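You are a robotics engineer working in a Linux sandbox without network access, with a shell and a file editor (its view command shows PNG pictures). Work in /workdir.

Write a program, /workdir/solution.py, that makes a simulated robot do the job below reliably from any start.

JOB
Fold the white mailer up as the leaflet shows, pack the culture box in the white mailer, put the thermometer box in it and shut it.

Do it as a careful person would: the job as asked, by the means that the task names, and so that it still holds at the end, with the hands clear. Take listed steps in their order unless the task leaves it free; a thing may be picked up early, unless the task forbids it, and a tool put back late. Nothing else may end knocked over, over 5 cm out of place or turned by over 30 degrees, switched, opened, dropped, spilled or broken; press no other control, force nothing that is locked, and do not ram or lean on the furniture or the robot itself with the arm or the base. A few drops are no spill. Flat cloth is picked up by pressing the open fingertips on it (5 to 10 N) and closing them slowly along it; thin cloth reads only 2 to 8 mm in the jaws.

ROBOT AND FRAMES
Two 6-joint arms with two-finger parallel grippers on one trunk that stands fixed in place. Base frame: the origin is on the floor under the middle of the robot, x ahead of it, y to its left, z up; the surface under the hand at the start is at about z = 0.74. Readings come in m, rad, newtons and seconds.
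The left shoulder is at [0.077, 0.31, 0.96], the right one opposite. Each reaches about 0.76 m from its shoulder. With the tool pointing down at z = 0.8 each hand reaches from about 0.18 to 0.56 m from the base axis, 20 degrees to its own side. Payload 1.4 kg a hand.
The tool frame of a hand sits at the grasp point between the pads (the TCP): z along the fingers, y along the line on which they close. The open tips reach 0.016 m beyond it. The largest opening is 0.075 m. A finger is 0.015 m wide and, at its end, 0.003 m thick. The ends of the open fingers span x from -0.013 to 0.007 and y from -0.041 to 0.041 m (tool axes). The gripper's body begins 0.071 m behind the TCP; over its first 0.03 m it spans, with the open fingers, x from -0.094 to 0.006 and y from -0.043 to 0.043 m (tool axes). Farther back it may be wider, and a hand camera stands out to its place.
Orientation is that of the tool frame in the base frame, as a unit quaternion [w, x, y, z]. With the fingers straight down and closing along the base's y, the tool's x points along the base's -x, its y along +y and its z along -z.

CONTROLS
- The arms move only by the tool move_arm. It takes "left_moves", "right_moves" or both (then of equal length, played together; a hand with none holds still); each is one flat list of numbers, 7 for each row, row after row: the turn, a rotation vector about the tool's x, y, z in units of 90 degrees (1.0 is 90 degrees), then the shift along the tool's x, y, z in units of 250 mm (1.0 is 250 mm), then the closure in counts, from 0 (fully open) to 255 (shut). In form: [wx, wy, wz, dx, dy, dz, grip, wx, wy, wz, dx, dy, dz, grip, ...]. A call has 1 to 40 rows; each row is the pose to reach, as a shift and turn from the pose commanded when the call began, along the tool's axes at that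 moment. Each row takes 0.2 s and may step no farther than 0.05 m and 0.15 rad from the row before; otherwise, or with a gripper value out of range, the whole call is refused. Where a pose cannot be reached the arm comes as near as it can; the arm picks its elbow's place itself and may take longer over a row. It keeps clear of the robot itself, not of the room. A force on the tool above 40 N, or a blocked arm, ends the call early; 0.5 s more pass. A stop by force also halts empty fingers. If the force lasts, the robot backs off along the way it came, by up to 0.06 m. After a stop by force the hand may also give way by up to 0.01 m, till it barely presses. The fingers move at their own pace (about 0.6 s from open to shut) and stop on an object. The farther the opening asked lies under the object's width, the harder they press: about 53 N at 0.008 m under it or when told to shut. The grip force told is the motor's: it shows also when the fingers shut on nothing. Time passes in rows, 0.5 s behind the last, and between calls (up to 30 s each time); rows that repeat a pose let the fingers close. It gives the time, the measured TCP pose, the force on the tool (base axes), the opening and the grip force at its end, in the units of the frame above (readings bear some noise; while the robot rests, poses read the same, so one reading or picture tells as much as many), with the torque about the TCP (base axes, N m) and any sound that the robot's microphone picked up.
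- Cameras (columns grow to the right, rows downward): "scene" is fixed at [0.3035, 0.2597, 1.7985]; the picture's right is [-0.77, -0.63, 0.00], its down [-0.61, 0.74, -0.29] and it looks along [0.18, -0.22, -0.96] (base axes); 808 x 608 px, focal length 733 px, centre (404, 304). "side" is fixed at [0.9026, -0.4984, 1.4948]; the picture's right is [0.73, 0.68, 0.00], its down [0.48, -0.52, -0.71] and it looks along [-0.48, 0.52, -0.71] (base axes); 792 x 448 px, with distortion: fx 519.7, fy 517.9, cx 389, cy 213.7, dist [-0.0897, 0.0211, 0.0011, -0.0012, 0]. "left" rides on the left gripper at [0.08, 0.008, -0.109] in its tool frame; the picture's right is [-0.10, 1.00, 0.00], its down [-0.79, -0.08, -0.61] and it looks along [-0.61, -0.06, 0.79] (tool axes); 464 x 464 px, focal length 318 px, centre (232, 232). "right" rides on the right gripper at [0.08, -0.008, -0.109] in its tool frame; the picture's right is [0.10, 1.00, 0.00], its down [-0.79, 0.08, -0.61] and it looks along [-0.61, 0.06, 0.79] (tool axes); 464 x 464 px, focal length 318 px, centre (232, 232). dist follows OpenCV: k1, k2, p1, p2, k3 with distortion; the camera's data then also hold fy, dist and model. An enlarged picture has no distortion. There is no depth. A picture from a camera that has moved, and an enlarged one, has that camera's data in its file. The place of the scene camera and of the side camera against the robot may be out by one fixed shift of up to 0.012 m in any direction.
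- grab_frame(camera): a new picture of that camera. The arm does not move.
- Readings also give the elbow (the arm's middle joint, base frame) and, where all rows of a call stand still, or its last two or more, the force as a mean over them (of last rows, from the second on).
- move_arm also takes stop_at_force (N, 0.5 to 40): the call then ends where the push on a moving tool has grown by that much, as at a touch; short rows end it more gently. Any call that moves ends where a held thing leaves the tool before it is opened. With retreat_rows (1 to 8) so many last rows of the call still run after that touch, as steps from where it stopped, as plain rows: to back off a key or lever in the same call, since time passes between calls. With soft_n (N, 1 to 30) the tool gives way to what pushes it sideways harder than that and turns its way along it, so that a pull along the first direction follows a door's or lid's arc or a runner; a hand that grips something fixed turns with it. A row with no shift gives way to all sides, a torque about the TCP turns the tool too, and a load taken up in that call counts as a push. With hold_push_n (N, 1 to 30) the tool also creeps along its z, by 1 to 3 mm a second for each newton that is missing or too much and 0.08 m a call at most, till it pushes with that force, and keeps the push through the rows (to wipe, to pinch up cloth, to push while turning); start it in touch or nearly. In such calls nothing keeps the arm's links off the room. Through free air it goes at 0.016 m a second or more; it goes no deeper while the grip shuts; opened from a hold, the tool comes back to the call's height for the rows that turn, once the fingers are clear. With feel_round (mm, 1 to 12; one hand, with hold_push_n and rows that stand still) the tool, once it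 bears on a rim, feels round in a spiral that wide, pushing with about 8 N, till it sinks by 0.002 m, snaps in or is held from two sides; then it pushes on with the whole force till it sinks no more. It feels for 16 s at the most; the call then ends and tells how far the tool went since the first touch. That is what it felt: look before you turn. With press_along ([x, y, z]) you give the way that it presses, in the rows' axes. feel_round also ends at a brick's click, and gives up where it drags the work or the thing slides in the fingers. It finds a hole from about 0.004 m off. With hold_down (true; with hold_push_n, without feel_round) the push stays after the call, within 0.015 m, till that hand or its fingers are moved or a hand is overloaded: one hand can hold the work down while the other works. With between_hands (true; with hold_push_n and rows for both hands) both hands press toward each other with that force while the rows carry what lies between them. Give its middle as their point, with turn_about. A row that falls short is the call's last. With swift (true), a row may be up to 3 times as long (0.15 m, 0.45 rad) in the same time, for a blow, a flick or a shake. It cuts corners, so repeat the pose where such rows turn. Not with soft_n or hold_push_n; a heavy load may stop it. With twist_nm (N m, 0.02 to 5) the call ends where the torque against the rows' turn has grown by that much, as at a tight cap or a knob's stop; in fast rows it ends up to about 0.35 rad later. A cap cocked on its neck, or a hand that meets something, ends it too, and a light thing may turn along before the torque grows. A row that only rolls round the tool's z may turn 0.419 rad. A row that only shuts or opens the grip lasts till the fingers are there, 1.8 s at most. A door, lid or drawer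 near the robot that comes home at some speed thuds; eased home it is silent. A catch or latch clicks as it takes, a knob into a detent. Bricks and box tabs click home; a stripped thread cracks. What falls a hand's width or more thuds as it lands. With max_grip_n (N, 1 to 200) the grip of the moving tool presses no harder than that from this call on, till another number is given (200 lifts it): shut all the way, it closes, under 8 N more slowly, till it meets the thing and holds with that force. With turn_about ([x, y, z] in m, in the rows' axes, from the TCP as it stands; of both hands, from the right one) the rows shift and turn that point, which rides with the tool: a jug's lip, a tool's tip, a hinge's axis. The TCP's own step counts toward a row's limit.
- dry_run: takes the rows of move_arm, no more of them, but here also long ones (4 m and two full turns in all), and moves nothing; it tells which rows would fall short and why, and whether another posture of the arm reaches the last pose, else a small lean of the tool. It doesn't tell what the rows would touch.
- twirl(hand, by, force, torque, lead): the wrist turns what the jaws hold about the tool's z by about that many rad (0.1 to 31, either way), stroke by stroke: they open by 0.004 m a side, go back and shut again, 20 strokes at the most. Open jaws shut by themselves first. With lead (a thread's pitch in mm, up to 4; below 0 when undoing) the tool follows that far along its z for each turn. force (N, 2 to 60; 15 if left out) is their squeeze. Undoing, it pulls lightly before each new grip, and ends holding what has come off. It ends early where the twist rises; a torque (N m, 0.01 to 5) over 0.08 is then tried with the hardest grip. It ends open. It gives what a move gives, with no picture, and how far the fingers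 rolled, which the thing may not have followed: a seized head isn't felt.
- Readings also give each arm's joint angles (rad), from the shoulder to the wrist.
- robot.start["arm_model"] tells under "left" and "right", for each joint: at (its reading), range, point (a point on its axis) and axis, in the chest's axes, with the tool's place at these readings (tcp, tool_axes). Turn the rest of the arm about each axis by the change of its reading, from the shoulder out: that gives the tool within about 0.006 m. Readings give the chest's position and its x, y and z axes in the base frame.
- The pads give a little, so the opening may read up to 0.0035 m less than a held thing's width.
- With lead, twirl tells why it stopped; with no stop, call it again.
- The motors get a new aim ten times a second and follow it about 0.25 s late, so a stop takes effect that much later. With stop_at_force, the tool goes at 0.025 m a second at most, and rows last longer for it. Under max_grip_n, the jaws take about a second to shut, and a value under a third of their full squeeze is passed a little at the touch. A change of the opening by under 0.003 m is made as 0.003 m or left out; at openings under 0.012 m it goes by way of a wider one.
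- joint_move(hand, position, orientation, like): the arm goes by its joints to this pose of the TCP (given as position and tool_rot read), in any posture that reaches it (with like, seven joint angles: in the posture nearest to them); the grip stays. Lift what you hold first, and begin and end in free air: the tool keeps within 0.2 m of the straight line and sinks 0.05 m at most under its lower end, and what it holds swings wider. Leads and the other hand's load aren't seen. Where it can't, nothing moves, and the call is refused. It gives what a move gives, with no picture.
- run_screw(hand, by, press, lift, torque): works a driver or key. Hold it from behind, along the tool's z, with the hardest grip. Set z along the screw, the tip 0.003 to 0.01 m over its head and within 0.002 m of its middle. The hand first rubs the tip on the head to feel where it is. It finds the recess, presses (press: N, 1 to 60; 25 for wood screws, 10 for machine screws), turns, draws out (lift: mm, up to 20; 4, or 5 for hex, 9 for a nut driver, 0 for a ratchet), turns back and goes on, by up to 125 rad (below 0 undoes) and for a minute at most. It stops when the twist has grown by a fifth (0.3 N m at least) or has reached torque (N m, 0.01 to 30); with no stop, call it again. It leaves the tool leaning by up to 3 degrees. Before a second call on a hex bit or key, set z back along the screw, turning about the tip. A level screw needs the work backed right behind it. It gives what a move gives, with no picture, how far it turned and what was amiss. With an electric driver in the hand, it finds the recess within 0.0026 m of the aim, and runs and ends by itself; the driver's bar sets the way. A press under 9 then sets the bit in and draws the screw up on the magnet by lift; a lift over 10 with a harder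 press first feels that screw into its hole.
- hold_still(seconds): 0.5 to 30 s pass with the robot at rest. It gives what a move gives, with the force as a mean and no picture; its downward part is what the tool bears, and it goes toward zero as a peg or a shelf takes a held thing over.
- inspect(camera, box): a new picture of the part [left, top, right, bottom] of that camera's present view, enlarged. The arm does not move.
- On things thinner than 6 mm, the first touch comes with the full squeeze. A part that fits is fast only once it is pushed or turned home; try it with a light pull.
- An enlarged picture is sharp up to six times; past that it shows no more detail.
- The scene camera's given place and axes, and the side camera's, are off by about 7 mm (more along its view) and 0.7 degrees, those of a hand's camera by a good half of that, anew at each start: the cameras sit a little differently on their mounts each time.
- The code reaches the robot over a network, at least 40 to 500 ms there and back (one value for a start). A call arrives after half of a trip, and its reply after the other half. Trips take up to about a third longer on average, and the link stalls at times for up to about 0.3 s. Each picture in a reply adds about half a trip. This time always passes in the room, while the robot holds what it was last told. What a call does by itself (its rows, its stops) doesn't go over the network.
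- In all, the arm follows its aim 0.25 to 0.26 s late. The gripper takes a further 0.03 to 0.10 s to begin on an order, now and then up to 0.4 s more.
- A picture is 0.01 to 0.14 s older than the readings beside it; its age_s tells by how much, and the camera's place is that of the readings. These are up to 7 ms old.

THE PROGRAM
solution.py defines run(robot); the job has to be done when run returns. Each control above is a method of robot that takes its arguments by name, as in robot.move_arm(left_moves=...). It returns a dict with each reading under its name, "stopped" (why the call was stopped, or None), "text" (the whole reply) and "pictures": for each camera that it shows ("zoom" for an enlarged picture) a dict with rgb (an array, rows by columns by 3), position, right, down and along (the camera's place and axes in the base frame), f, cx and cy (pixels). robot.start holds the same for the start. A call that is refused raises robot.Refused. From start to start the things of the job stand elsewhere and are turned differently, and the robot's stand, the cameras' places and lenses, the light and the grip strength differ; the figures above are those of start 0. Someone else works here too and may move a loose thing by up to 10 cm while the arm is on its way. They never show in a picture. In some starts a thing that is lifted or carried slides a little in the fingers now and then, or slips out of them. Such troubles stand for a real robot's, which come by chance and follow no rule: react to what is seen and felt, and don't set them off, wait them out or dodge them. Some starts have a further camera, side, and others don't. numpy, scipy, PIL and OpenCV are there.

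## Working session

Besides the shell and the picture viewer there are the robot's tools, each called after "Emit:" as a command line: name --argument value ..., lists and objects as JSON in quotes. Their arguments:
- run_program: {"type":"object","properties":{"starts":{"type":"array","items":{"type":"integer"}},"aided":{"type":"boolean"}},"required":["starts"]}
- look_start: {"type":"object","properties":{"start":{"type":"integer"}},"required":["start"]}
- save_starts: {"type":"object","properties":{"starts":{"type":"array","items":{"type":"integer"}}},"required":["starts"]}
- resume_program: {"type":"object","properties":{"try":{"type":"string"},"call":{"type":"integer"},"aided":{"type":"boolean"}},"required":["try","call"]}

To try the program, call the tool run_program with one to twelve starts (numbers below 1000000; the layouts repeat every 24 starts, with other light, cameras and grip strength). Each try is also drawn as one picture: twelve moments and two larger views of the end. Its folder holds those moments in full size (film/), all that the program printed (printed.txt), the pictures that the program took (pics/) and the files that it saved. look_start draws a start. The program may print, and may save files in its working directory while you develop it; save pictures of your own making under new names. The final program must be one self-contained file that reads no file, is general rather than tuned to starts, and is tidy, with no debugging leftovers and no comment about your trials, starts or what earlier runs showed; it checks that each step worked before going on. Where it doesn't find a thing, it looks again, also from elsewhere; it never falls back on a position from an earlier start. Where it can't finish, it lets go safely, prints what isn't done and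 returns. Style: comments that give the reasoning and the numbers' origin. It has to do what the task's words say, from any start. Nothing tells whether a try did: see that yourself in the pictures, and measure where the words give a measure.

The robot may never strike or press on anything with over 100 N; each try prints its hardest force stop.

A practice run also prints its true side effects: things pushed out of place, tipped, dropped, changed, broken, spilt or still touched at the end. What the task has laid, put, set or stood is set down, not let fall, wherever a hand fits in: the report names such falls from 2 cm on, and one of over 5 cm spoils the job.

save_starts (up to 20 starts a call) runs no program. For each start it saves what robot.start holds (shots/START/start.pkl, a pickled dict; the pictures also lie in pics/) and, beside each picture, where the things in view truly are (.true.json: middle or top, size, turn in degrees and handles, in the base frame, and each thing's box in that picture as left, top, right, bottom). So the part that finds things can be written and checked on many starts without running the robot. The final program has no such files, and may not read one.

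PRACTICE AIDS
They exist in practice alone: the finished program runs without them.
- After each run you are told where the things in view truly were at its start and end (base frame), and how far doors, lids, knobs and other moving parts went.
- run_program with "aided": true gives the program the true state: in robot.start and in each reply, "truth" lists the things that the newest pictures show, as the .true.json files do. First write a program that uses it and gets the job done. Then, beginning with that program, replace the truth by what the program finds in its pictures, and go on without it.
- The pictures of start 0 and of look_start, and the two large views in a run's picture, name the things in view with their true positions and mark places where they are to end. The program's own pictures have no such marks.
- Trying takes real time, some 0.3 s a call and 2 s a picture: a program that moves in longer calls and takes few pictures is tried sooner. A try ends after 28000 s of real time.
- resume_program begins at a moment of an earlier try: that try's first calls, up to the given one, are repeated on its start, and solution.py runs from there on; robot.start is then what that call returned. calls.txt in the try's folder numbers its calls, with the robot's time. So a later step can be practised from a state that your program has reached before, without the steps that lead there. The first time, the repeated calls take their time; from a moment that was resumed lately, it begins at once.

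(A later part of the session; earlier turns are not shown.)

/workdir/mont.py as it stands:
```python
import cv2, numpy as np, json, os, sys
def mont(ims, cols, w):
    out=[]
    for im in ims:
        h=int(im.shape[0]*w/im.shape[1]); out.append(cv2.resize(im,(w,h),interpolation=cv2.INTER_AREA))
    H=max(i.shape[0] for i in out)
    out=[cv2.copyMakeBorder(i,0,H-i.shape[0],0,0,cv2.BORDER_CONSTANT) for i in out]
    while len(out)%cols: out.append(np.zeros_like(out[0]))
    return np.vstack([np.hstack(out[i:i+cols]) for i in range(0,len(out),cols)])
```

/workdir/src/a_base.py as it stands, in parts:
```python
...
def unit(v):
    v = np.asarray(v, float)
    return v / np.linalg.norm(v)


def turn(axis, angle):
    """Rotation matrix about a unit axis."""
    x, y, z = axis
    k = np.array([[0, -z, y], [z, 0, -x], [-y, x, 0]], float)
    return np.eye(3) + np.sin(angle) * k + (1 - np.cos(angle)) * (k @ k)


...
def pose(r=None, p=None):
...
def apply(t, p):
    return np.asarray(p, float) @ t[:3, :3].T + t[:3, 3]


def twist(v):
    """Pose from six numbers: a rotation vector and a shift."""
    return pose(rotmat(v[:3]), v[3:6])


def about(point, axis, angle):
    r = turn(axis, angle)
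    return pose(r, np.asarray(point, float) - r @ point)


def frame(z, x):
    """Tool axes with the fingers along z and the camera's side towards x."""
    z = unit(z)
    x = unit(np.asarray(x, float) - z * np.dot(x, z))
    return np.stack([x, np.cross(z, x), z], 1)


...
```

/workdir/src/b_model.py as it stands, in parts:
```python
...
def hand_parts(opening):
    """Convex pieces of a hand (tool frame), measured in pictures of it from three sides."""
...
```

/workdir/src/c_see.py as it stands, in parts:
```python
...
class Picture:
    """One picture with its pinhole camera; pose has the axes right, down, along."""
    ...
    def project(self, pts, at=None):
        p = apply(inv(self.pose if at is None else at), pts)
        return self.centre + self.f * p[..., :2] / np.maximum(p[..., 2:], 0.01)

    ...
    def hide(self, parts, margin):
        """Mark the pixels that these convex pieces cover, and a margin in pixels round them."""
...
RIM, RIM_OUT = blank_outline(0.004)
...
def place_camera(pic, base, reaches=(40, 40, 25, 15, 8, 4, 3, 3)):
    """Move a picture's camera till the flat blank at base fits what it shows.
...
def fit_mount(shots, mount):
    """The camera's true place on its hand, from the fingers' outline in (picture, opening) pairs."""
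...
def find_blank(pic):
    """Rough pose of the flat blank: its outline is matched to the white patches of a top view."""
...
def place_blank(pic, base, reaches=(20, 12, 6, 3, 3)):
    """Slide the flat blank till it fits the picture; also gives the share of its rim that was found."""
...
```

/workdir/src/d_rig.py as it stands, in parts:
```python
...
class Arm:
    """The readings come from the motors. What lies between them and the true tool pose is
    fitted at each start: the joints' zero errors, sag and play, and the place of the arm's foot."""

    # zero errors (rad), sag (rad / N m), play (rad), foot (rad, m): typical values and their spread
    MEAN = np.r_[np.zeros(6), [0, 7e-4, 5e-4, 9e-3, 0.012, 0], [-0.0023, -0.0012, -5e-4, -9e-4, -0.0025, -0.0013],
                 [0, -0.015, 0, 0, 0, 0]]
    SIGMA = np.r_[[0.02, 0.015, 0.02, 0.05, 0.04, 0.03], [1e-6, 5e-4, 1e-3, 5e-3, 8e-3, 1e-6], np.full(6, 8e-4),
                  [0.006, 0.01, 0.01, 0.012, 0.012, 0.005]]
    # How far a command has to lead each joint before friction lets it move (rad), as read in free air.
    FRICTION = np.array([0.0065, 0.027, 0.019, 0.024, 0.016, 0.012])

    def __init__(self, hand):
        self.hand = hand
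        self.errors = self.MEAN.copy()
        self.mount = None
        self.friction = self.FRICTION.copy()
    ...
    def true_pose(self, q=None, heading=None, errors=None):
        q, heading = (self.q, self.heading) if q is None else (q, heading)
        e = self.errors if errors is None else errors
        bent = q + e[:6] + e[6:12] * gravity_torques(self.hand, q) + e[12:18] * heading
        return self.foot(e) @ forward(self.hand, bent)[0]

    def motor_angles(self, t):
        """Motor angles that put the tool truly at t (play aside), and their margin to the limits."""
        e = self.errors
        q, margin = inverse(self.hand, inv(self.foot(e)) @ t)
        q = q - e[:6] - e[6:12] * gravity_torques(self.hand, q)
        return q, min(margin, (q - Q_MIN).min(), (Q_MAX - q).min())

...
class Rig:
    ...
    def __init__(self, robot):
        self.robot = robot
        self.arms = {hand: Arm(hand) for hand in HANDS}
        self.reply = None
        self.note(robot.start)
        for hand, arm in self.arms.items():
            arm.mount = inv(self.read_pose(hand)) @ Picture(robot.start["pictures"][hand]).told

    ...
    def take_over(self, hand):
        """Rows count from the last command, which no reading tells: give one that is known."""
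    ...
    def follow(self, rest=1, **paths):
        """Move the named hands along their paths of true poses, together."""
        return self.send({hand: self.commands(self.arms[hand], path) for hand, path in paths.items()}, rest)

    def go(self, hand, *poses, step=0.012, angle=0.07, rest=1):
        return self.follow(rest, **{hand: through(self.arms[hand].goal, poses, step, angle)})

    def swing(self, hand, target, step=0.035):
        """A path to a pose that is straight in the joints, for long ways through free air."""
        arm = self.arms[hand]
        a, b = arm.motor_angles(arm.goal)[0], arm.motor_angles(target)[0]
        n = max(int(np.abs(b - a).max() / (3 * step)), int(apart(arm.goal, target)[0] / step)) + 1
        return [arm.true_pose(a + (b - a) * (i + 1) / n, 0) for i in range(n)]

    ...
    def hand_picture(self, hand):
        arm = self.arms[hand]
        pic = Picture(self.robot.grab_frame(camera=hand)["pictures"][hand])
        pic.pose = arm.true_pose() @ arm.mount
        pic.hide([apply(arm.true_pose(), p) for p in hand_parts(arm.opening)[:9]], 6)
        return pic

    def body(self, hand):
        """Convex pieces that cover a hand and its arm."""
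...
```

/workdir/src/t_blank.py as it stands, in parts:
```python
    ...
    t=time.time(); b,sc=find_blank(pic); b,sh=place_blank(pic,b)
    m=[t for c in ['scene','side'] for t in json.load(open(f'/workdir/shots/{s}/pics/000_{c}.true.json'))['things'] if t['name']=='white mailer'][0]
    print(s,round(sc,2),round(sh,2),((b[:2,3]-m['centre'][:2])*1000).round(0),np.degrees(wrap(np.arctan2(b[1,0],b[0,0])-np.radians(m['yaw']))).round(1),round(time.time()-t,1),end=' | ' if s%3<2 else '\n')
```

```bash
cd /workdir/src; python3 - <<'E'
s=open('d_rig.py').read().replace("[0.006, 0.01, 0.01, 0.012, 0.012, 0.005]","[0.006, 0.01, 0.015, 0.025, 0.025, 0.005]"); open('d_rig.py','w').write(s)
E
cat > e_survey.py <<'E'
from d_rig import *


def aimed(hand, point, pitch=0.0, lean=0.0, roll=0.0):
    """Tool pose with the fingertips at point: straight down and facing away from the
    shoulder, then pitched outwards, leant sideways and rolled (degrees, mirrored for the right)."""
    s = SIDE[hand]
    yaw = np.arctan2(point[1] - 0.3 * s, point[0] - 0.06)
    a, b, c = np.radians([pitch, lean, roll])
    r = turn(EZ, yaw) @ turn(EY, -a) @ turn(EX, s * b) @ turn(EZ, s * c) @ R_DOWN
    return pose(r, np.asarray(point, float) - TIP_Z * r[:, 2])


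def lowest(t, opening=0.075):
    return min(apply(t, p)[:, 2].min() for p in hand_parts(opening))


def parked(hand):
    return aimed(hand, [0.2, 0.55 * SIDE[hand], 0.95])


class Survey(Rig):
    """Finds the blank and uses it as the target on which arms and cameras are calibrated."""

    # (pitch, lean, roll) in degrees and height of the tips: spread over the postures of the job
    VIEWS = [(0, 0, 0, 0.22), (-10, 20, 60, 0.12), (25, 35, 100, 0.08), (45, 0, 50, 0.07), (10, -35, 20, 0.07),
             (35, -30, -40, 0.08), (0, -10, -100, 0.07), (30, 25, -80, 0.08), (-10, 30, -20, 0.06), (15, 0, 10, 0.05)]

    def __init__(self, robot):
        super().__init__(robot)
        self.scene = Picture(robot.start["pictures"]["scene"])
        self.base = None
        self.angles = {}

    def scene_picture(self, pts=None, margin=15):
        """A picture of the scene camera, enlarged round these points."""
        if pts is None:
            pic = Picture(self.robot.grab_frame(camera="scene")["pictures"]["scene"])
        else:
            uv = self.scene.project(pts)
            h, w = self.scene.hidden.shape
            low = np.clip(uv.min(0) - margin, 0, [w - 40, h - 40])
            high = np.clip(uv.max(0) + margin, low + 40, [w, h])
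            pic = Picture(self.robot.inspect(camera="scene", box=[int(v) for v in (*low, *high)])["pictures"]["zoom"])
        pic.pose = self.scene.pose
        for hand in HANDS:
            pic.hide(self.body(hand), int(0.006 * pic.f))
        return pic

    def park(self, *hands):
        self.follow(**{hand: self.swing(hand, parked(hand)) for hand in hands})

    def view_of_blank(self, hand, pitch, lean, roll, height):
        """The reachable pose of this posture whose picture would fix the camera best."""
        arm, best = self.arms[hand], (-np.inf, None)
        for x in np.arange(0.24, 0.5, 0.04):
            for y in np.arange(-0.15, 0.26, 0.05):
                t = aimed(hand, [x, y * SIDE[hand], TABLE + height], pitch, lean, roll)
                if arm.motor_angles(t)[1] < 0.12 or apply(t, hand_parts(0)[-1])[:, 0].min() < 0.16:
                    continue
                t[2, 3] += max(0.0, TABLE + 0.05 - lowest(t))
                p = apply(inv(t @ arm.mount) @ self.base, RIM)
                uv = p[:, :2] / p[:, 2:]
                seen = (p[:, 2] > 0) & (np.abs(uv).max(1) < 0.68) & (uv[:, 1] < 0.6 * np.abs(uv[:, 0]) - 0.1)
                if seen.sum() > 30:
                    score = np.log(np.sum(1 / p[seen, 2] ** 2)) + np.linalg.slogdet(np.cov(uv[seen].T))[1]
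                    best = max(best, (score, t), key=lambda c: c[0])
        return best[1]

    def measure_camera(self, pic):
        """Place a hand camera on the blank; a poor fit is begun again from other headings."""
        told = pic.pose
        seeds = sorted(((a, b) for a in range(-2, 3) for b in range(-2, 3)), key=lambda s: np.hypot(*s))
        for a, b in seeds:
            pic.pose = told @ twist([0.09 * a, 0.09 * b, 0, 0, 0, 0])
            information, share = place_camera(pic, self.base)
            if share > 0.85:
                return information
        return None

    def calibrate(self, hand):
        arm = self.arms[hand]
        told, views, shots = arm.mount, [], []
        for k, posture in enumerate(self.VIEWS):
            t = self.view_of_blank(hand, *posture)
            if t is None:
                continue
            arm.grip = 255 * (k % 2)
            high = [pose(u[:3, :3], u[:3, 3] + EZ * max(0.0, TABLE + 0.05 - lowest(u))) for u in self.swing(hand, t)]
            self.follow(4, **{hand: high})
            pic = self.hand_picture(hand)
            shots.append((pic, arm.opening))
            information = self.measure_camera(pic)
            if information is not None:
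                views.append((arm.q, arm.heading, pic.pose, information))
                if len(views) in (1, 3):
                    arm.calibrate(told, fit_mount(shots, told), views)
                    arm.goal = arm.true_pose()
        fingers = fit_mount(shots, told)
        misfit = arm.calibrate(told, fingers, views)
        arm.goal = arm.true_pose()
        print(hand, len(views), 'views', round(misfit, 2), (arm.errors * 1000).round(1).tolist())
        self.park(hand)
        return views

    def survey(self):
        for hand in HANDS:
            self.take_over(hand)
        self.park(*HANDS)
        pic = self.scene_picture()
        self.base = place_blank(pic, find_blank(pic)[0])[0]
        pic = self.scene_picture(apply(self.base, RIM))
        self.base, share = place_blank(pic, self.base)
        place_camera(pic, self.base, (4, 3, 3))
        self.scene.pose = pic.pose
        for hand in HANDS:
            self.calibrate(hand)
E
cat > dev.py <<'E'
"""Development harness: counts calls, checkpoints, truth logging, labelled snapshots."""
import pickle, os, glob, re, numpy as np, cv2
np.set_printoptions(precision=1,suppress=True,linewidth=200)
class Proxy:
    def __init__(s,robot,n=0): s._r=robot; s.n=n; s.start=robot.start; s.Refused=robot.Refused; s.last=robot.start; s.npic=0
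    def __getattr__(s,k):
        f=getattr(s._r,k)
        def call(**a):
            s.n+=1; r=f(**a); s.last=r
            if r.get('stopped'): print('call',s.n,'STOPPED',r['stopped'])
            extra=[l for l in r['text'].split('\n') if not re.match(r'(t:|left[_ ]|right[_ ]|chest|taken|[\d.]+ times)',l)]
            if extra: print('call',s.n,'TEXT',extra)
            return r
        return call
def save(job,name):
    r=job.robot; d={k:v for k,v in job.__dict__.items() if k not in('robot','reply')}
    pickle.dump((r.n,d),open(f'ck_{name}.pkl','wb')); print('checkpoint',name,'call',r.n,'t',job.reply['t'])
def load(cls,robot,run,name):
    n,d=pickle.load(open(glob.glob(f'/workdir/runs/{run}*/ck_{name}.pkl')[0],'rb'))
    job=cls.__new__(cls); job.__dict__.update(d); job.robot=Proxy(robot,n); job.reply=robot.start
    return job
def truth(job):
    return {t['name'].replace('white mailer','').strip():t for t in job.robot.last.get('truth',[]) or []}
def angles(job,label=''):
    T=truth(job); m=T.get('')
    print(label,'|',(m['centre'],m['yaw'],m['tilt']) if m else None,' '.join(f"{''.join(w[0] for w in n.split())+('k' if n=='tuck flap' else '')}={t['now']:.0f}" for n,t in sorted(T.items()) if 'now' in t and abs(t['now'])>0.6))
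def snap(job,label,centre=None,r=0.2,cams=('side',)):
    from c_see import Picture, apply, box_corners
    c=job.base[:3,3]+[0,0,0.04] if centre is None else np.array(centre)
    for cam in cams:
        if cam in('left','right'): im=job.robot.grab_frame(camera=cam)['pictures'][cam]['rgb']
        else:
            if cam=='side': d=pickle.load(open(f"/workdir/shots/{job.start_no}/start.pkl",'rb'))['pictures']['side']; p=Picture(d)
            else: p=job.scene
            u=p.project(c); k=r*p.f/np.linalg.norm(p.pose[:3,3]-c); h,w=p.hidden.shape
            b=[max(0,u[0]-k),max(0,u[1]-k*h/w),min(w,u[0]+k),min(h,u[1]+k*h/w)]
            im=job.robot.inspect(camera=cam,box=[int(v) for v in b])['pictures']['zoom']['rgb']
        im=im[...,::-1].copy(); cv2.putText(im,label,(8,30),0,1,(0,255,255),2)
        job.robot.npic+=1; cv2.imwrite(f'snap_{job.robot.npic:03d}.jpg',im)
    angles(job,label)
def start_no(): return int(re.search(r'start(\d+)',os.getcwd()).group(1))
E
cat > ../sn.py <<'E'
import sys,glob,cv2,os
from mont import mont
run=sorted(glob.glob('/workdir/runs/*'))[-1] if len(sys.argv)<2 or sys.argv[1]=='-' else glob.glob(f'/workdir/runs/{sys.argv[1]}*')[0]
fs=sorted(glob.glob(run+'/snap_*.jpg'))
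if len(sys.argv)>2 and sys.argv[2]!=':': fs=eval('fs['+sys.argv[2]+']') if ':' in sys.argv[2] else [fs[int(i)] for i in sys.argv[2].split(',')]
cols=int(sys.argv[3]) if len(sys.argv)>3 else (4 if len(fs)>9 else 3 if len(fs)>4 else 2)
if os.path.exists('/workdir/v/a.png'): os.remove('/workdir/v/a.png')
print(run,len(fs))
if fs: cv2.imwrite('/workdir/v/a.png',mont([cv2.imread(f) for f in fs],cols,1600//cols))
E
cat > ../solution.py <<'E'
import sys; sys.path.insert(0,'/workdir/src')
from e_survey import *
import dev
def run(robot):
    j=Survey(dev.Proxy(robot)); j.start_no=dev.start_no()
    j.survey()
    dev.save(j,'survey')
    print(j.base.round(4).tolist())
    rng=np.random.default_rng(1)
    for hand in HANDS:
        arm=j.arms[hand]
        j.follow(**{hand:j.swing(hand,aimed(hand,[0.38,0.1*SIDE[hand],0.85]))})
        for k in range(8):
            t=aimed(hand,[rng.uniform(.3,.42),rng.uniform(0,.15)*SIDE[hand],rng.uniform(.79,.84)],rng.uniform(0,30),rng.uniform(-20,20),rng.uniform(-50,50))
            j.go(hand,t,step=0.02,angle=0.1,rest=2)
            e1=(arm.q-arm.motor_angles(t)[0])*1000; p1=(arm.true_pose()[:3,3]-t[:3,3])*1000
            t=t.copy(); t[:3,3]+=unit(rng.normal(size=3))*0.015
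            j.go(hand,t,step=0.005,rest=2)
            e2=(arm.q-arm.motor_angles(t)[0])*1000; p2=(arm.true_pose()[:3,3]-t[:3,3])*1000
            pic=j.hand_picture(hand); inf=j.measure_camera(pic)
            print(hand[0],e1.round(),p1,'|',e2.round(),p2,'| model err',((pic.pose@inv(arm.mount))[:3,3]-arm.true_pose()[:3,3])*1000 if inf is not None else None)
        j.park(hand)
E
```

```text
(no output)
```

Emit:
run_program --starts '[12]' --aided true

```text
start 12: the program ran to its end; ended at 188 s after 97 calls; force stops 0; side effects: none; picture: runs/009_start12/film.png
truly, at the start (base frame, m): white mailer middle [0.395, 0.006, 0.741], turned -90.0 degrees; culture box middle [0.415, 0.313, 0.749], turned 2.0 degrees; white mailer inside top [0.399, 0.006, 0.743], turned -90.0 degrees; thermometer box middle [0.505, -0.293, 0.749], turned -89.0 degrees; white mailer right front ear middle [0.304, -0.122, 0.741], turned to -0.0 degrees (shut 90.0, open 0.0); white mailer left inner wall middle [0.395, 0.21, 0.741], turned to 0.0 degrees (shut 90.0, open 0.0); white mailer left wall top middle [0.395, 0.175, 0.741], turned to 0.0 degrees (shut 90.0, open 0.0); white mailer left outer wall middle [0.395, 0.141, 0.741], turned to 0.0 degrees (shut 90.0, open 0.0); white mailer right outer wall middle [0.396, -0.129, 0.741], turned to 0.0 degrees (shut 90.0, open 0.0); white mailer left front ear middle [0.303, 0.133, 0.741], turned to -0.0 degrees (shut 90.0, open 0.0); white mailer right wall top middle [0.396, -0.164, 0.741], turned to 0.0 degrees (shut 90.0, open 0.0); white mailer front wall middle [0.303, 0.005, 0.741], turned to 0.0 degrees (shut 90.0, open 0.0); white mailer right inner wall middle [0.396, -0.199, 0.741],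 turned to 0.0 degrees (shut 90.0, open 0.0); white mailer left back ear middle [0.487, 0.133, 0.741], turned to 0.0 degrees (shut 90.0, open 0.0); white mailer right back ear middle [0.487, -0.121, 0.741], turned to 0.0 degrees (shut 90.0, open 0.0); white mailer back wall middle [0.488, 0.006, 0.741], turned to -0.0 degrees (shut 90.0, open 0.0)
truly, at the end (base frame, m): white mailer middle [0.395, 0.006, 0.741], turned -90.0 degrees; culture box middle [0.415, 0.313, 0.749], turned 2.0 degrees; white mailer inside top [0.399, 0.006, 0.743], turned -90.0 degrees; thermometer box middle [0.505, -0.293, 0.749], turned -89.0 degrees
truly, parts that move: white mailer right front ear turns from 90 (shut) to 0 (open) degrees: -0 at the start, -0 to -0 on the way, -0 at the end; white mailer left inner wall turns from 90 (shut) to 0 (open) degrees: 0 at the start, 0 to 0 on the way, 0 at the end; white mailer left wall top turns from 90 (shut) to 0 (open) degrees: 0 at the start, 0 to 0 on the way, 0 at the end; white mailer left outer wall turns from 90 (shut) to 0 (open) degrees: 0 at the start, 0 to 0 on the way, 0 at the end; white mailer right outer wall turns from 90 (shut) to 0 (open) degrees: 0 at the start, 0 to 0 on the way, 0 at the end; white mailer left front ear turns from 90 (shut) to 0 (open) degrees: -0 at the start, -0 to -0 on the way, -0 at the end; white mailer right wall top turns from 90 (shut) to 0 (open) degrees: 0 at the start, 0 to 0 on the way, 0 at the end; white mailer front wall turns from 90 (shut) to 0 (open) degrees: 0 at the start, 0 to 0 on the way, 0 at the end
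left 9 views 0.61 [1.8, 5.3, -3.0, 31.1, 5.6, -35.8, -0.0, 0.5, 0.3, 7.8, 16.8, 0.0, -2.3, -1.6, -0.2, -1.4, -2.0, -1.4, 1.9, -11.0, -0.9, 9.6, 2.8, -2.1]
right 10 views 0.73 [-1.6, 0.5, -0.4, -44.7, -9.0, -28.8, 0.0, 0.5, 0.2, 10.4, 13.0, -0.0, -2.2, -1.0, -0.3, -1.2, -1.6, -1.5, -0.4, -8.1, -0.9, -8.3, 3.6, 1.0]
checkpoint survey call 45 t 96.0
[[0.003, 1.0, 0.0, 0.3973], [-1.0, 0.003, 0.0, 0.0096], [0.0, 0.0, 1.0, 0.74], [0.0, 0.0, 0.0, 1.0]]
l [-3. -4.  5.  7.  4. -1.] [-2.6  2.5 -1. ] | [-1. -1.  4. -1.  3.  0.] [-0.8  0.9 -1.1] | model err [0.1 0.3 0.1]
l [ 4.  7.  4. -0. -2. -2.] [-2.1  0.6 -2.4] | [-1.  6.  8. -7.  1. -1.] [-1.6  1.9 -2.8] | model err [-0.2  0.1  0.3]
l [-2.  5.  2. -5.  0. -6.] [-0.   0.8 -1.8] | [ 0.  6.  1. -0. -0. -4.] [-0.9  1.5 -2.9] | model err [0.3 1.1 0.3]
l [-6.  6. -1.  4.  0.  3.] [ 0.4  1.6 -1.6] | [-3.  6. -1.  5. -3. -1.] [-0.9  0.8 -2.2] | model err [-0.3  0.4 -0.2]
l [ 4.  8.  0.  3. -1.  0.] [-1.7  0.4 -2.1] | [ 3.  8.  3.  0.  2. -1.] [-2.2  1.6 -2.5] | model err [0.2 0.9 0.5]
l [-6.  3.  2.  2. -7. -2.] [-1.   0.6 -0.9] | [ 3.  6. -2.  6. -1. -1.] [-1.3  0.6 -1.2] | model err [0.2 0.9 0.1]
l [ 5.  5.  4. -4. -6.  2.] [-2.8 -0.  -3.9] | [ 3.  3.  3. -1. -1.  0.] [-1.   0.3 -2.2] | model err [0.7 0.8 0.6]
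l [-6.  5.  1.  3.  1. -6.] [-0.6  2.6 -1.4] | [ 5.  2.  7.  2. -2. -1.] [-3.   0.9 -2.6] | model err [ 0.   1.9 -0.2]
r [-1. -1.  7. -1.  2.  1.] [-0.4 -1.7 -0.8] | [ -2.   7.   8. -10.   4.  -3.] [ 0.1 -2.5 -5.1] | model err [ 0.4 -0.9  0.4]
r [-2. -1. 11. -8. -1. -4.] [-2.3 -0.8 -2. ] | [ 1. -2.  5.  7.  4.  3.] [-2.3 -1.3 -0.9] | model err [ 0.7 -1.  -0.1]
r [ 1.  5. -4. 12. -0. -1.] [-1.3 -1.3 -0.5] | [-1.  9.  3. -7.  2. -0.] [ 0.4 -1.4 -4.7] | model err [ 0.4 -1.1 -0.3]
r [-2.  1.  4. -6. -0. -1.] [-0.7  0.  -1.4] | [-2.  4.  5. -8. -0. -6.] [-0.9 -0.7 -2.3] | model err [-0.4 -0.2 -0.4]
r [-1. -4. 10. -1. -4. -2.] [-1.  -1.8 -0.2] | [-1.  4. -5. 13.  5. -2.] [-1.5 -1.   0.1] | model err [-0.2 -0.1  0. ]
r [ 1.  2. -1.  2.  2.  4.] [-0.1 -0.6 -0.6] | [-1.  2.  2. 10.  4.  5.] [-1.5 -2.9 -1.5] | model err [-0.2 -0.4 -0.1]
r [ 0.  5.  2.  5. -1. -6.] [-1.1 -2.3 -2.1] | [-2.  3. -3.  5. -3. -4.] [-0.4  0.  -0.5] | model err [-0.5 -0.8 -0.1]
r [-1.  2. -1.  0.  5.  0.] [-0.  -0.1 -0.8] | [-0. -2.  8. -9.  3.  4.] [-0.  -1.3 -1.3] | model err [ 0.2 -0.4 -0. ]
```

```bash
cd /workdir
cat > solution.py <<'E'
import sys; sys.path.insert(0,'/workdir/src')
from e_survey import *
import dev
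def run(robot):
    j=dev.load(Survey,robot,'009','survey')
    for a in j.arms.values(): a.droop=np.array([0,.004,.003,0,0,0])
    B=j.base
    def tip(p,z,x):
        r=frame(z,x); return B@pose(r,np.array(p)/1000-TIP_Z*r[:,2])
    def where(h): return apply(inv(B)@j.arms[h].true_pose(),[0,0,TIP_Z])*1000
    def rep(h,label): print(label,h,where(h),np.array(j.reply[h+'_force']))
    j.arms['left'].grip=120; j.arms['right'].grip=255
    zl=[0.2,0.2,-1]; xl=[-1,-0.3,0]
    a=np.radians(35); zr=[-np.sin(a),0,-np.cos(a)]; xr=[0,-1,0]
    j.follow(left=j.swing('left',tip([-10,0,70],zl,xl)),right=j.swing('right',tip([250,0,60],zr,xr)))
    j.go('left',tip([-10,0,15],zl,xl)); rep('left','above')
    for z in [8,4,0,-4,-8]:
        j.go('left',tip([-10,0,z],zl,xl),step=.004); rep('left',f'z={z}')
    pic=j.hand_picture('left'); j.measure_camera(pic); print('cam says',apply(inv(B)@pic.pose@inv(j.arms['left'].mount),[0,0,TIP_Z])*1000)
    for z in [12,6,3,0,-3]:
        j.go('right',tip([246,0,z],zr,xr),step=.006); rep('right',f'z={z}')
    pic=j.hand_picture('right'); j.measure_camera(pic); print('cam says',apply(inv(B)@pic.pose@inv(j.arms['right'].mount),[0,0,TIP_Z])*1000)
    C=apply(B,[.17,0,.03])
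    for x in [238,234,230]:
        j.go('right',tip([x,0,-1],zr,xr),step=.004); rep('right',f'x={x}')
    dev.snap(j,'pushed',C,0.14)
    for th in [5,10,20,30]:
        t=np.radians(th); j.go('right',tip([103+127*np.cos(t),0,1.5+127*np.sin(t)],zr,xr),step=.004); rep('right',f'th={th}')
        dev.snap(j,f'th {th}',C,0.14)
    j.go('right',tip([180,0,40],zr,xr),step=.005); rep('right','in'); dev.snap(j,'in',C,0.14)
    dev.save(j,'lifted')
E
```

```text
(no output)
```

Emit:
resume_program --try "runs/009_start12" --call 45 --aided true

```text
start 12: the program ran to its end; ended at 131 s after 28 calls; force stops 0; side effects: kit box is still touched; picture: runs/010_start12/film.png
truly, at the start (base frame, m): white mailer middle [0.395, 0.006, 0.741], turned -90.0 degrees; culture box middle [0.415, 0.313, 0.749], turned 2.0 degrees; white mailer inside top [0.399, 0.006, 0.743], turned -90.0 degrees; thermometer box middle [0.505, -0.293, 0.749], turned -89.0 degrees; white mailer right front ear middle [0.304, -0.122, 0.741], turned to -0.0 degrees (shut 90.0, open 0.0); white mailer left inner wall middle [0.395, 0.21, 0.741], turned to 0.0 degrees (shut 90.0, open 0.0); white mailer left wall top middle [0.395, 0.175, 0.741], turned to 0.0 degrees (shut 90.0, open 0.0); white mailer left outer wall middle [0.395, 0.141, 0.741], turned to 0.0 degrees (shut 90.0, open 0.0); white mailer right outer wall middle [0.396, -0.129, 0.741], turned to 0.0 degrees (shut 90.0, open 0.0); white mailer left front ear middle [0.303, 0.133, 0.741], turned to -0.0 degrees (shut 90.0, open 0.0); white mailer right wall top middle [0.396, -0.164, 0.741], turned to 0.0 degrees (shut 90.0, open 0.0); white mailer front wall middle [0.303, 0.005, 0.741], turned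 to 0.0 degrees (shut 90.0, open 0.0); white mailer right inner wall middle [0.396, -0.199, 0.741], turned to 0.0 degrees (shut 90.0, open 0.0); white mailer left back ear middle [0.487, 0.133, 0.741], turned to 0.0 degrees (shut 90.0, open 0.0); white mailer right back ear middle [0.487, -0.121, 0.741], turned to 0.0 degrees (shut 90.0, open 0.0); white mailer back wall middle [0.488, 0.006, 0.741], turned to -0.0 degrees (shut 90.0, open 0.0)
truly, at the end (base frame, m): white mailer middle [0.396, 0.005, 0.741], turned -90.0 degrees; culture box middle [0.415, 0.313, 0.749], turned 2.0 degrees; white mailer inside top [0.4, 0.005, 0.743], turned -90.0 degrees; thermometer box middle [0.505, -0.293, 0.749], turned -89.0 degrees; white mailer right inner wall middle [0.397, -0.199, 0.742], turned to -0.0 degrees (shut 90.0, open 0.0); white mailer right wall top middle [0.397, -0.164, 0.742], turned to -0.0 degrees (shut 90.0, open 0.0); white mailer right outer wall middle [0.396, -0.13, 0.742], turned to 0.0 degrees (shut 90.0, open 0.0); white mailer front wall middle [0.303, 0.005, 0.742], turned to 0.0 degrees (shut 90.0, open 0.0); white mailer back wall middle [0.489, 0.006, 0.741], turned to -0.0 degrees (shut 90.0, open 0.0); white mailer right front ear middle [0.305, -0.122, 0.742], turned to 0.0 degrees (shut 90.0, open 0.0); white mailer right back ear middle [0.488, -0.122, 0.742], turned to 0.0 degrees (shut 90.0, open 0.0); white mailer left outer wall middle [0.395, 0.14, 0.742], turned to 0.0 degrees (shut 90.0, open 0.0); white mailer left front ear middle [0.304, 0.132, 0.742], turned to 0.0 degrees (shut 90.0, open 0.0); white mailer left back ear middle [0.487, 0.133, 0.742], turned to 0.0 degrees (shut 90.0, open 0.0); white mailer left wall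 top middle [0.395, 0.175, 0.742], turned to -0.0 degrees (shut 90.0, open 0.0); white mailer lid middle [0.58, 0.006, 0.741], turned to -0.0 degrees (shut 90.0, open 0.0)
truly, parts that move: white mailer right front ear turns from 90 (shut) to 0 (open) degrees: -0 at the start, -0 to -0 on the way, 0 at the end; white mailer left inner wall turns from 90 (shut) to 0 (open) degrees: 0 at the start, 0 to 0 on the way, 0 at the end; white mailer left wall top turns from 90 (shut) to 0 (open) degrees: 0 at the start, 0 to 0 on the way, -0 at the end; white mailer left outer wall turns from 90 (shut) to 0 (open) degrees: 0 at the start, 0 to 0 on the way, 0 at the end; white mailer right outer wall turns from 90 (shut) to 0 (open) degrees: 0 at the start, 0 to 0 on the way, 0 at the end; white mailer left front ear turns from 90 (shut) to 0 (open) degrees: -0 at the start, -0 to -0 on the way, 0 at the end; white mailer right wall top turns from 90 (shut) to 0 (open) degrees: 0 at the start, 0 to 0 on the way, -0 at the end; white mailer front wall turns from 90 (shut) to 0 (open) degrees: 0 at the start, 0 to 0 on the way, 0 at the end
above left [-11.4  -1.1  15.2] [ 0.4 -1.2  1. ]
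z=8 left [-9.7 -0.8  8.8] [ 0.2 -0.4  1.5]
z=4 left [-10.1   0.4   8.2] [-2.9  0.8  0.8]
z=0 left [-9.3 -0.3  7. ] [-2.8  2.8  5.4]
z=-4 left [-9.9  0.8  6.8] [-1.3  1.4  6.9]
z=-8 left [-8.6  0.4  6.9] [-1.5  1.7  9. ]
cam says [-30.5  34.2  -5.6]
z=12 right [247.5   0.5  11.1] [ 0.4 -0.1  1.1]
z=6 right [247.8   3.7   7. ] [-1.9 -0.4  1.2]
z=3 right [246.3   0.    2.1] [-0.1 -1.3  1.2]
z=0 right [246.4   0.2   1.2] [-3.  -0.2  1.7]
z=-3 right [246.3   1.1   0.9] [ 0.  -3.3  4.4]
cam says [246.    0.8   1.3]
x=238 right [242.7   2.8   1.2] [ 3.  -1.8  0.5]
x=234 right [242.4   2.9   1.2] [ 0.7 -6.3  8.3]
x=230 right [241.1   2.8   1.1] [ 2.2 -7.   7.8]
pushed | ([0.396, 0.005, 0.741], -90.0, 0) 
th=5 right [229.2  -5.7  10.2] [ 0.9 -0.8 -0.7]
th 5 | ([0.396, 0.005, 0.741], -90.0, 0) 
th=10 right [228.8   2.   24.5] [-0.8 -0.2 -2.4]
th 10 | ([0.396, 0.005, 0.741], -90.0, 0) 
th=20 right [223.1  -0.1  44.9] [ 0.3 -0.2 -1.6]
th 20 | ([0.396, 0.005, 0.741], -90.0, 0) 
th=30 right [213.6   0.3  65.6] [ 0.3 -1.  -1.4]
th 30 | ([0.396, 0.005, 0.741], -90.0, 0) 
in right [180.6   0.9  39.7] [ 0.3 -1.1  1. ]
in | ([0.396, 0.005, 0.741], -90.0, 0) 
checkpoint lifted call 73 t 130.5
```

```bash
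cd /workdir; python3 sn.py
```

```text
/workdir/runs/010_start12 6
```

View /workdir/v/a.png

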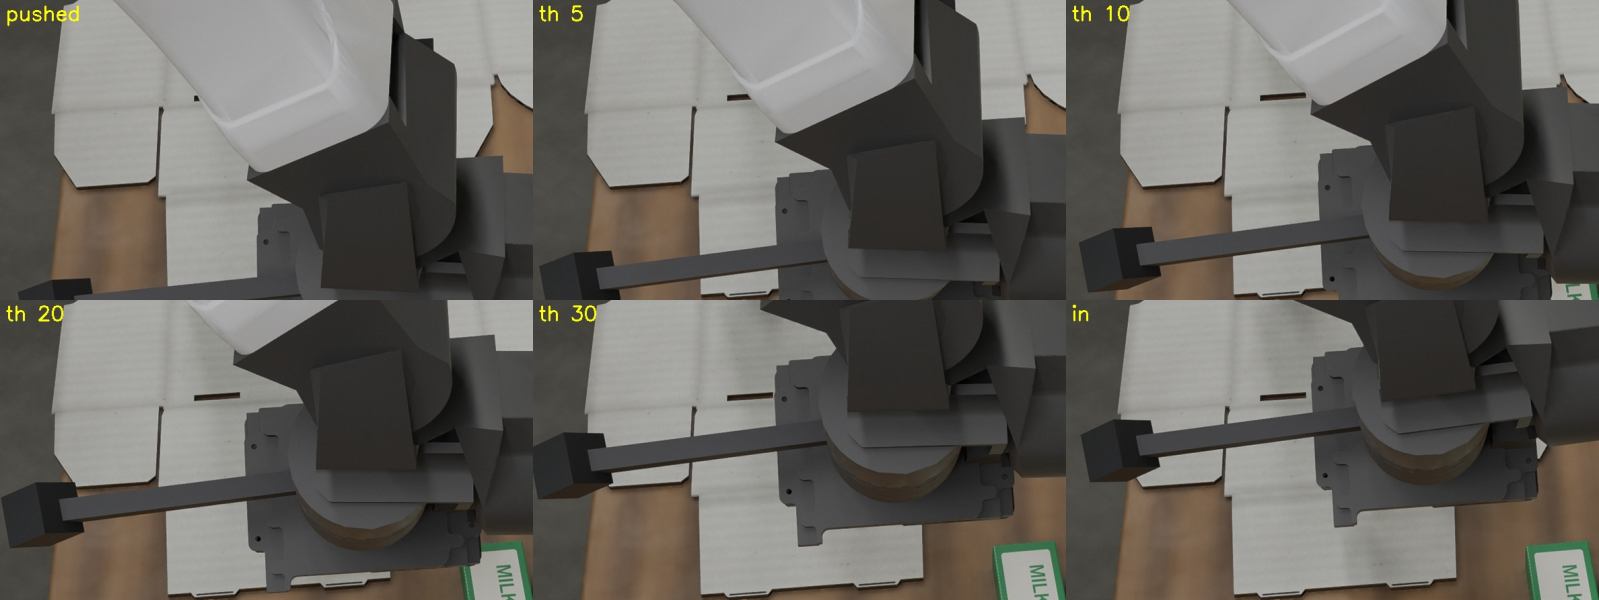

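```bash
cd /workdir; cat > solution.py <<'E'
import sys; sys.path.insert(0,'/workdir/src')
from e_survey import *
import dev
def run(robot):
    j=dev.load(Survey,robot,'009','survey')
    for a in j.arms.values(): a.droop=np.array([0,.004,.003,0,0,0])
    B=j.base
    def tip(p,z,x,off=0):
        r=frame(z,x); return B@pose(r,np.array(p)/1000-r@[0,off,TIP_Z])
    def where(h,off=0): return apply(inv(B)@j.arms[h].true_pose(),[0,off,TIP_Z])*1000
    def rep(h,label,off=0): print(label,h,where(h,off),np.array(j.reply[h+'_force']))
    j.arms['left'].grip=120; j.arms['right'].grip=255
    zl=[0.2,0.2,-1]; xl=[-1,-0.3,0]; xr=[0,-1,0]
    j.follow(left=j.swing('left',tip([-10,0,70],zl,xl)),right=j.swing('right',tip([250,0,60],[0,0,-1],xr)))
    j.go('left',tip([-10,0,15],zl,xl)); j.go('left',tip([-10,0,-8],zl,xl),step=.004)
    for name,tilt,grip in [('A',15,255),('B',12,0)]:
        j.arms['right'].grip=grip
        a=np.radians(tilt); zr=np.array([-np.sin(a),0,-np.cos(a)])
        off=0 if grip else 0.038*np.sign(frame(zr,xr)[0,1])
        j.go('right',tip([250,0,60],zr,xr,off),rest=3); j.go('right',tip([244,0,10],zr,xr,off)); j.go('right',tip([243,0,-1],zr,xr,off),step=.004); rep('right','down',off)
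        for x in [235,225]:
            j.go('right',tip([x,0,0],zr,xr,off),step=.004); rep('right',f'x={x}',off)
        dev.snap(j,name+' pushed',cams=['right'])
        for th in [5,10,20,35]:
            t=np.radians(th); H=about(apply(B,[.1033,0,.0015]),B[:3,1],-t)
            j.go('right',H@tip([225,0,0],zr,xr,off),step=.004); rep('right',f'th={th}',off)
            dev.snap(j,f'{name} th {th}',cams=['right'])
        j.go('right',pose(None,B[:3,0]*0.04)@j.arms['right'].goal); dev.snap(j,f'{name} off',cams=['right'])
E
```

```text
(no output)
```

Emit:
resume_program --try "runs/009_start12" --call 45 --aided true

```text
start 12: the program ran to its end; ended at 141 s after 35 calls; force stops 0; side effects: kit box is still touched; picture: runs/011_start12/film.png
truly, at the start (base frame, m): white mailer middle [0.395, 0.006, 0.741], turned -90.0 degrees; culture box middle [0.415, 0.313, 0.749], turned 2.0 degrees; white mailer inside top [0.399, 0.006, 0.743], turned -90.0 degrees; thermometer box middle [0.505, -0.293, 0.749], turned -89.0 degrees; white mailer right front ear middle [0.304, -0.122, 0.741], turned to -0.0 degrees (shut 90.0, open 0.0); white mailer left inner wall middle [0.395, 0.21, 0.741], turned to 0.0 degrees (shut 90.0, open 0.0); white mailer left wall top middle [0.395, 0.175, 0.741], turned to 0.0 degrees (shut 90.0, open 0.0); white mailer left outer wall middle [0.395, 0.141, 0.741], turned to 0.0 degrees (shut 90.0, open 0.0); white mailer right outer wall middle [0.396, -0.129, 0.741], turned to 0.0 degrees (shut 90.0, open 0.0); white mailer left front ear middle [0.303, 0.133, 0.741], turned to -0.0 degrees (shut 90.0, open 0.0); white mailer right wall top middle [0.396, -0.164, 0.741], turned to 0.0 degrees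 (shut 90.0, open 0.0); white mailer front wall middle [0.303, 0.005, 0.741], turned to 0.0 degrees (shut 90.0, open 0.0); white mailer right inner wall middle [0.396, -0.199, 0.741], turned to 0.0 degrees (shut 90.0, open 0.0); white mailer left back ear middle [0.487, 0.133, 0.741], turned to 0.0 degrees (shut 90.0, open 0.0); white mailer right back ear middle [0.487, -0.121, 0.741], turned to 0.0 degrees (shut 90.0, open 0.0); white mailer back wall middle [0.488, 0.006, 0.741], turned to -0.0 degrees (shut 90.0, open 0.0)
truly, at the end (base frame, m): white mailer middle [0.395, 0.006, 0.741], turned -90.0 degrees; culture box middle [0.415, 0.313, 0.749], turned 2.0 degrees; white mailer inside top [0.399, 0.006, 0.743], turned -90.0 degrees; thermometer box middle [0.505, -0.293, 0.749], turned -89.0 degrees; white mailer right inner wall middle [0.396, -0.198, 0.748], turned to -0.5 degrees (shut 90.0, open 0.0); white mailer right wall top middle [0.396, -0.164, 0.746], turned to -0.9 degrees (shut 90.0, open 0.0); white mailer right outer wall middle [0.396, -0.129, 0.744], turned to 4.2 degrees (shut 90.0, open 0.0); white mailer front wall middle [0.303, 0.005, 0.742], turned to 0.0 degrees (shut 90.0, open 0.0); white mailer back wall middle [0.489, 0.006, 0.742], turned to 0.0 degrees (shut 90.0, open 0.0); white mailer left outer wall middle [0.395, 0.141, 0.742], turned to 0.0 degrees (shut 90.0, open 0.0); white mailer right back ear middle [0.488, -0.121, 0.742], turned to 0.0 degrees (shut 90.0, open 0.0); white mailer right front ear middle [0.304, -0.122, 0.742], turned to 0.0 degrees (shut 90.0, open 0.0); white mailer left front ear middle [0.303, 0.133, 0.742], turned to 0.0 degrees (shut 90.0, open 0.0); white mailer left back ear middle [0.487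, 0.133, 0.742], turned to 0.0 degrees (shut 90.0, open 0.0); white mailer left wall top middle [0.395, 0.176, 0.742], turned to -0.0 degrees (shut 90.0, open 0.0); white mailer lid middle [0.58, 0.006, 0.742], turned to -0.0 degrees (shut 90.0, open 0.0)
truly, parts that move: white mailer right front ear turns from 90 (shut) to 0 (open) degrees: -0 at the start, -0 to -0 on the way, 0 at the end; white mailer left inner wall turns from 90 (shut) to 0 (open) degrees: 0 at the start, 0 to 0 on the way, 0 at the end; white mailer left wall top turns from 90 (shut) to 0 (open) degrees: 0 at the start, 0 to 0 on the way, -0 at the end; white mailer left outer wall turns from 90 (shut) to 0 (open) degrees: 0 at the start, 0 to 0 on the way, 0 at the end; white mailer right outer wall turns from 90 (shut) to 0 (open) degrees: 0 at the start, 0 to 12.6 on the way, 4.2 at the end; white mailer left front ear turns from 90 (shut) to 0 (open) degrees: -0 at the start, -0 to -0 on the way, 0 at the end; white mailer right wall top turns from 90 (shut) to 0 (open) degrees: 0 at the start, -0.9 to 8.1 on the way, -0.9 at the end; white mailer front wall turns from 90 (shut) to 0 (open) degrees: 0 at the start, 0 to 0 on the way, 0 at the end
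down right [243.4   2.1   0.3] [ 1.7 -1.9  6. ]
x=235 right [243.1   2.3   0.7] [ 0.9 -4.3  7.7]
x=225 right [242.3   3.2   0.9] [ 1.4 -6.6 11.2]
A pushed | ([0.395, 0.006, 0.741], -90.0, 0) 
th=5 right [234.7   1.    9.9] [ 0.5 -2.7 -1.5]
A th 5 | ([0.395, 0.006, 0.741], -90.0, 0) riw=1 row=3 rwt=1
th=10 right [224.8  -0.2  21.6] [-1.  -0.4 -1.1]
A th 10 | ([0.395, 0.006, 0.741], -90.0, 0) riw=1 rwt=1
th=20 right [218.2   1.   42.6] [-0.3 -0.9 -1.8]
A th 20 | ([0.395, 0.006, 0.741], -90.0, 0) riw=1 rwt=1
th=35 right [204.4   0.4  71.7] [-2.4 -1.8 -0.9]
A th 35 | ([0.395, 0.006, 0.741], -90.0, 0) riw=1 rwt=1
A off | ([0.395, 0.006, 0.741], -90.0, 0) riw=1 rwt=1
down right [243.4  -0.4   0.6] [ 1.  -1.2  5.6]
x=235 right [239.1   3.    0.7] [-2.5 -1.2  0.8]
x=225 right [233.4   2.9   0.6] [-2.9 -3.8  1.5]
B pushed | ([0.395, 0.006, 0.741], -90.0, 0) riw=1 rwt=1
th=5 right [232.9   2.2  11.1] [-0.2 -2.3 -1. ]
B th 5 | ([0.395, 0.006, 0.741], -90.0, 0) riw=2 row=4 rwt=2
th=10 right [232.1   1.3  21. ] [ 0.1 -2.  -1.5]
B th 10 | ([0.395, 0.006, 0.741], -90.0, 0) riw=3 row=7 rwt=4
th=20 right [225.6   1.8  43.7] [-2.  -2.8 -0.7]
B th 20 | ([0.395, 0.006, 0.741], -90.0, 0) riw=7 row=13 rwt=8
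th=35 right [209.2   1.3  74. ] [-1.8 -1.9 -0.5]
B th 35 | ([0.395, 0.006, 0.741], -90.0, 0) row=4 rwt=-1
B off | ([0.395, 0.006, 0.741], -90.0, 0) row=4 rwt=-1
```

```bash
cd /workdir; python3 sn.py - : 6
```

```text
/workdir/runs/011_start12 12
```

View /workdir/v/a.png

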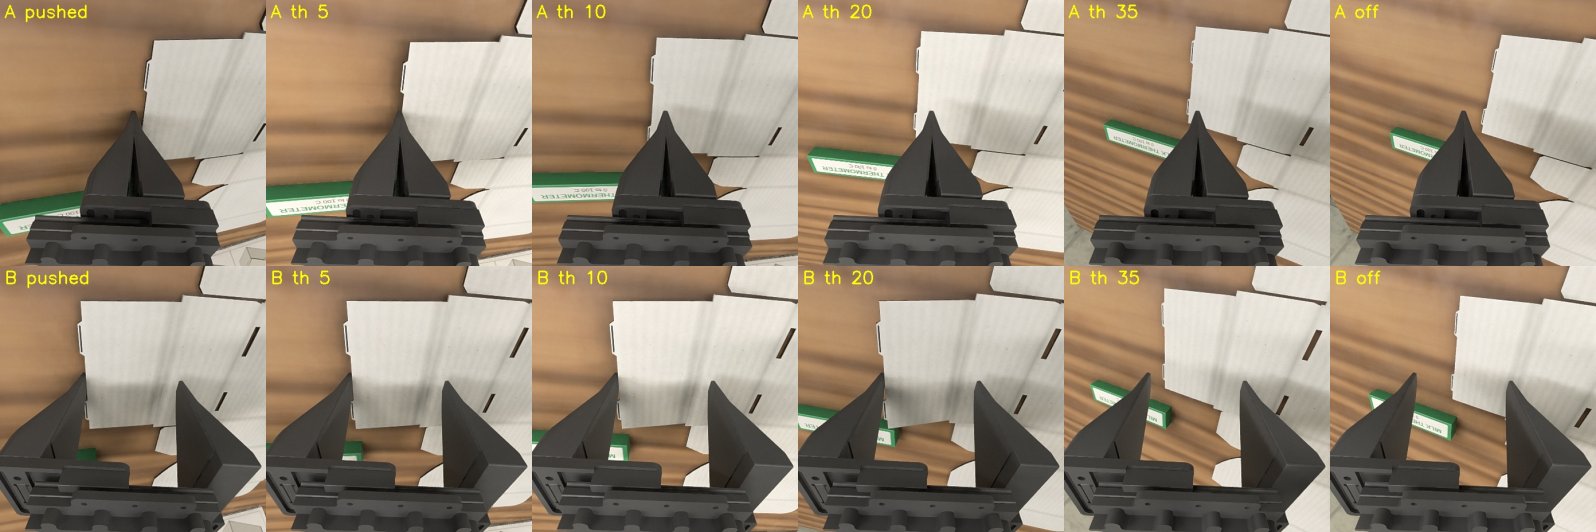

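```bash
cd /workdir
cat > solution.py <<'E'
import sys; sys.path.insert(0,'/workdir/src')
from e_survey import *
import dev
def run(robot):
    j=dev.load(Survey,robot,'009','survey')
    for a in j.arms.values(): a.droop=np.array([0,.004,.003,0,0,0])
    B=j.base
    def tip(p,r,off=0): return B@pose(r,np.array(p)/1000-r@[0,off,TIP_Z])
    def where(h,off=0): return apply(inv(B)@j.arms[h].true_pose(),[0,off,TIP_Z])*1000
    def rep(h,label,off=0): print(label,h,where(h,off),np.array(j.reply[h+'_force']))
    j.arms['left'].grip=120; j.arms['right'].grip=0
    rl=frame([0.7,0,-1],[-1,0,0])
    def rr(b): return turn(EX,np.radians(b))@frame([-0.15,0,-1],[1,0,0])
    off=-0.038*np.sign(rr(0)[1,1])
    j.follow(left=j.swing('left',tip([-60,0,70],rl)),right=j.swing('right',tip([70,-135,60],rr(12),off)))
    j.go('left',tip([-60,0,15],rl)); j.go('left',tip([-60,0,-10],rl),step=.004); rep('left','hold')
    j.go('right',tip([70,-132,10],rr(12),off)); j.go('right',tip([70,-132,-1],rr(12),off),step=.004); rep('right','down',off)
    def arc(th,r,d=0): t=np.radians(th); return [70,-61.5-r*np.cos(t)-d*np.sin(t),1.5+r*np.sin(t)-d*np.cos(t)]
    j.go('right',tip(arc(0,50,1.5),rr(12),off),step=.004); rep('right','pushed',off)
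    for th in [10,20,30,45]:
        j.go('right',tip(arc(th,50,1.5),rr(12),off),step=.004); rep('right',f'th={th}',off)
        dev.snap(j,f'th {th}',cams=['right'])
    j.go('right',tip([70,-135,30],rr(12),off)); dev.snap(j,'off',cams=['right'])
    j.go('right',tip([70,-135,8],rr(12),off))
    j.go('right',tip([70,-115,12],rr(12),off),tip([70,-90,30],rr(12),off),step=.005); rep('right','in',off); dev.snap(j,'60',cams=['right'])
    j.go('right',tip([70,-125,30],rr(12),off)); dev.snap(j,'off',cams=['right'])
    for th in [90,105,120,135,150]:
        j.go('right',*[tip(arc(t,45,1.5),rr(12),off) for t in range(60,th+1,15)],step=.006); rep('right',f'th={th}',off); dev.snap(j,f'th {th}',cams=['right'])
        j.go('right',*[tip(arc(t,45,1.5),rr(12),off) for t in range(th-15,29,-15)]); dev.snap(j,'off',cams=['right'])
        if th==120:
            j.robot.hold_still(seconds=20); dev.angles(j,'20 s later')
E
```

```text
(no output)
```

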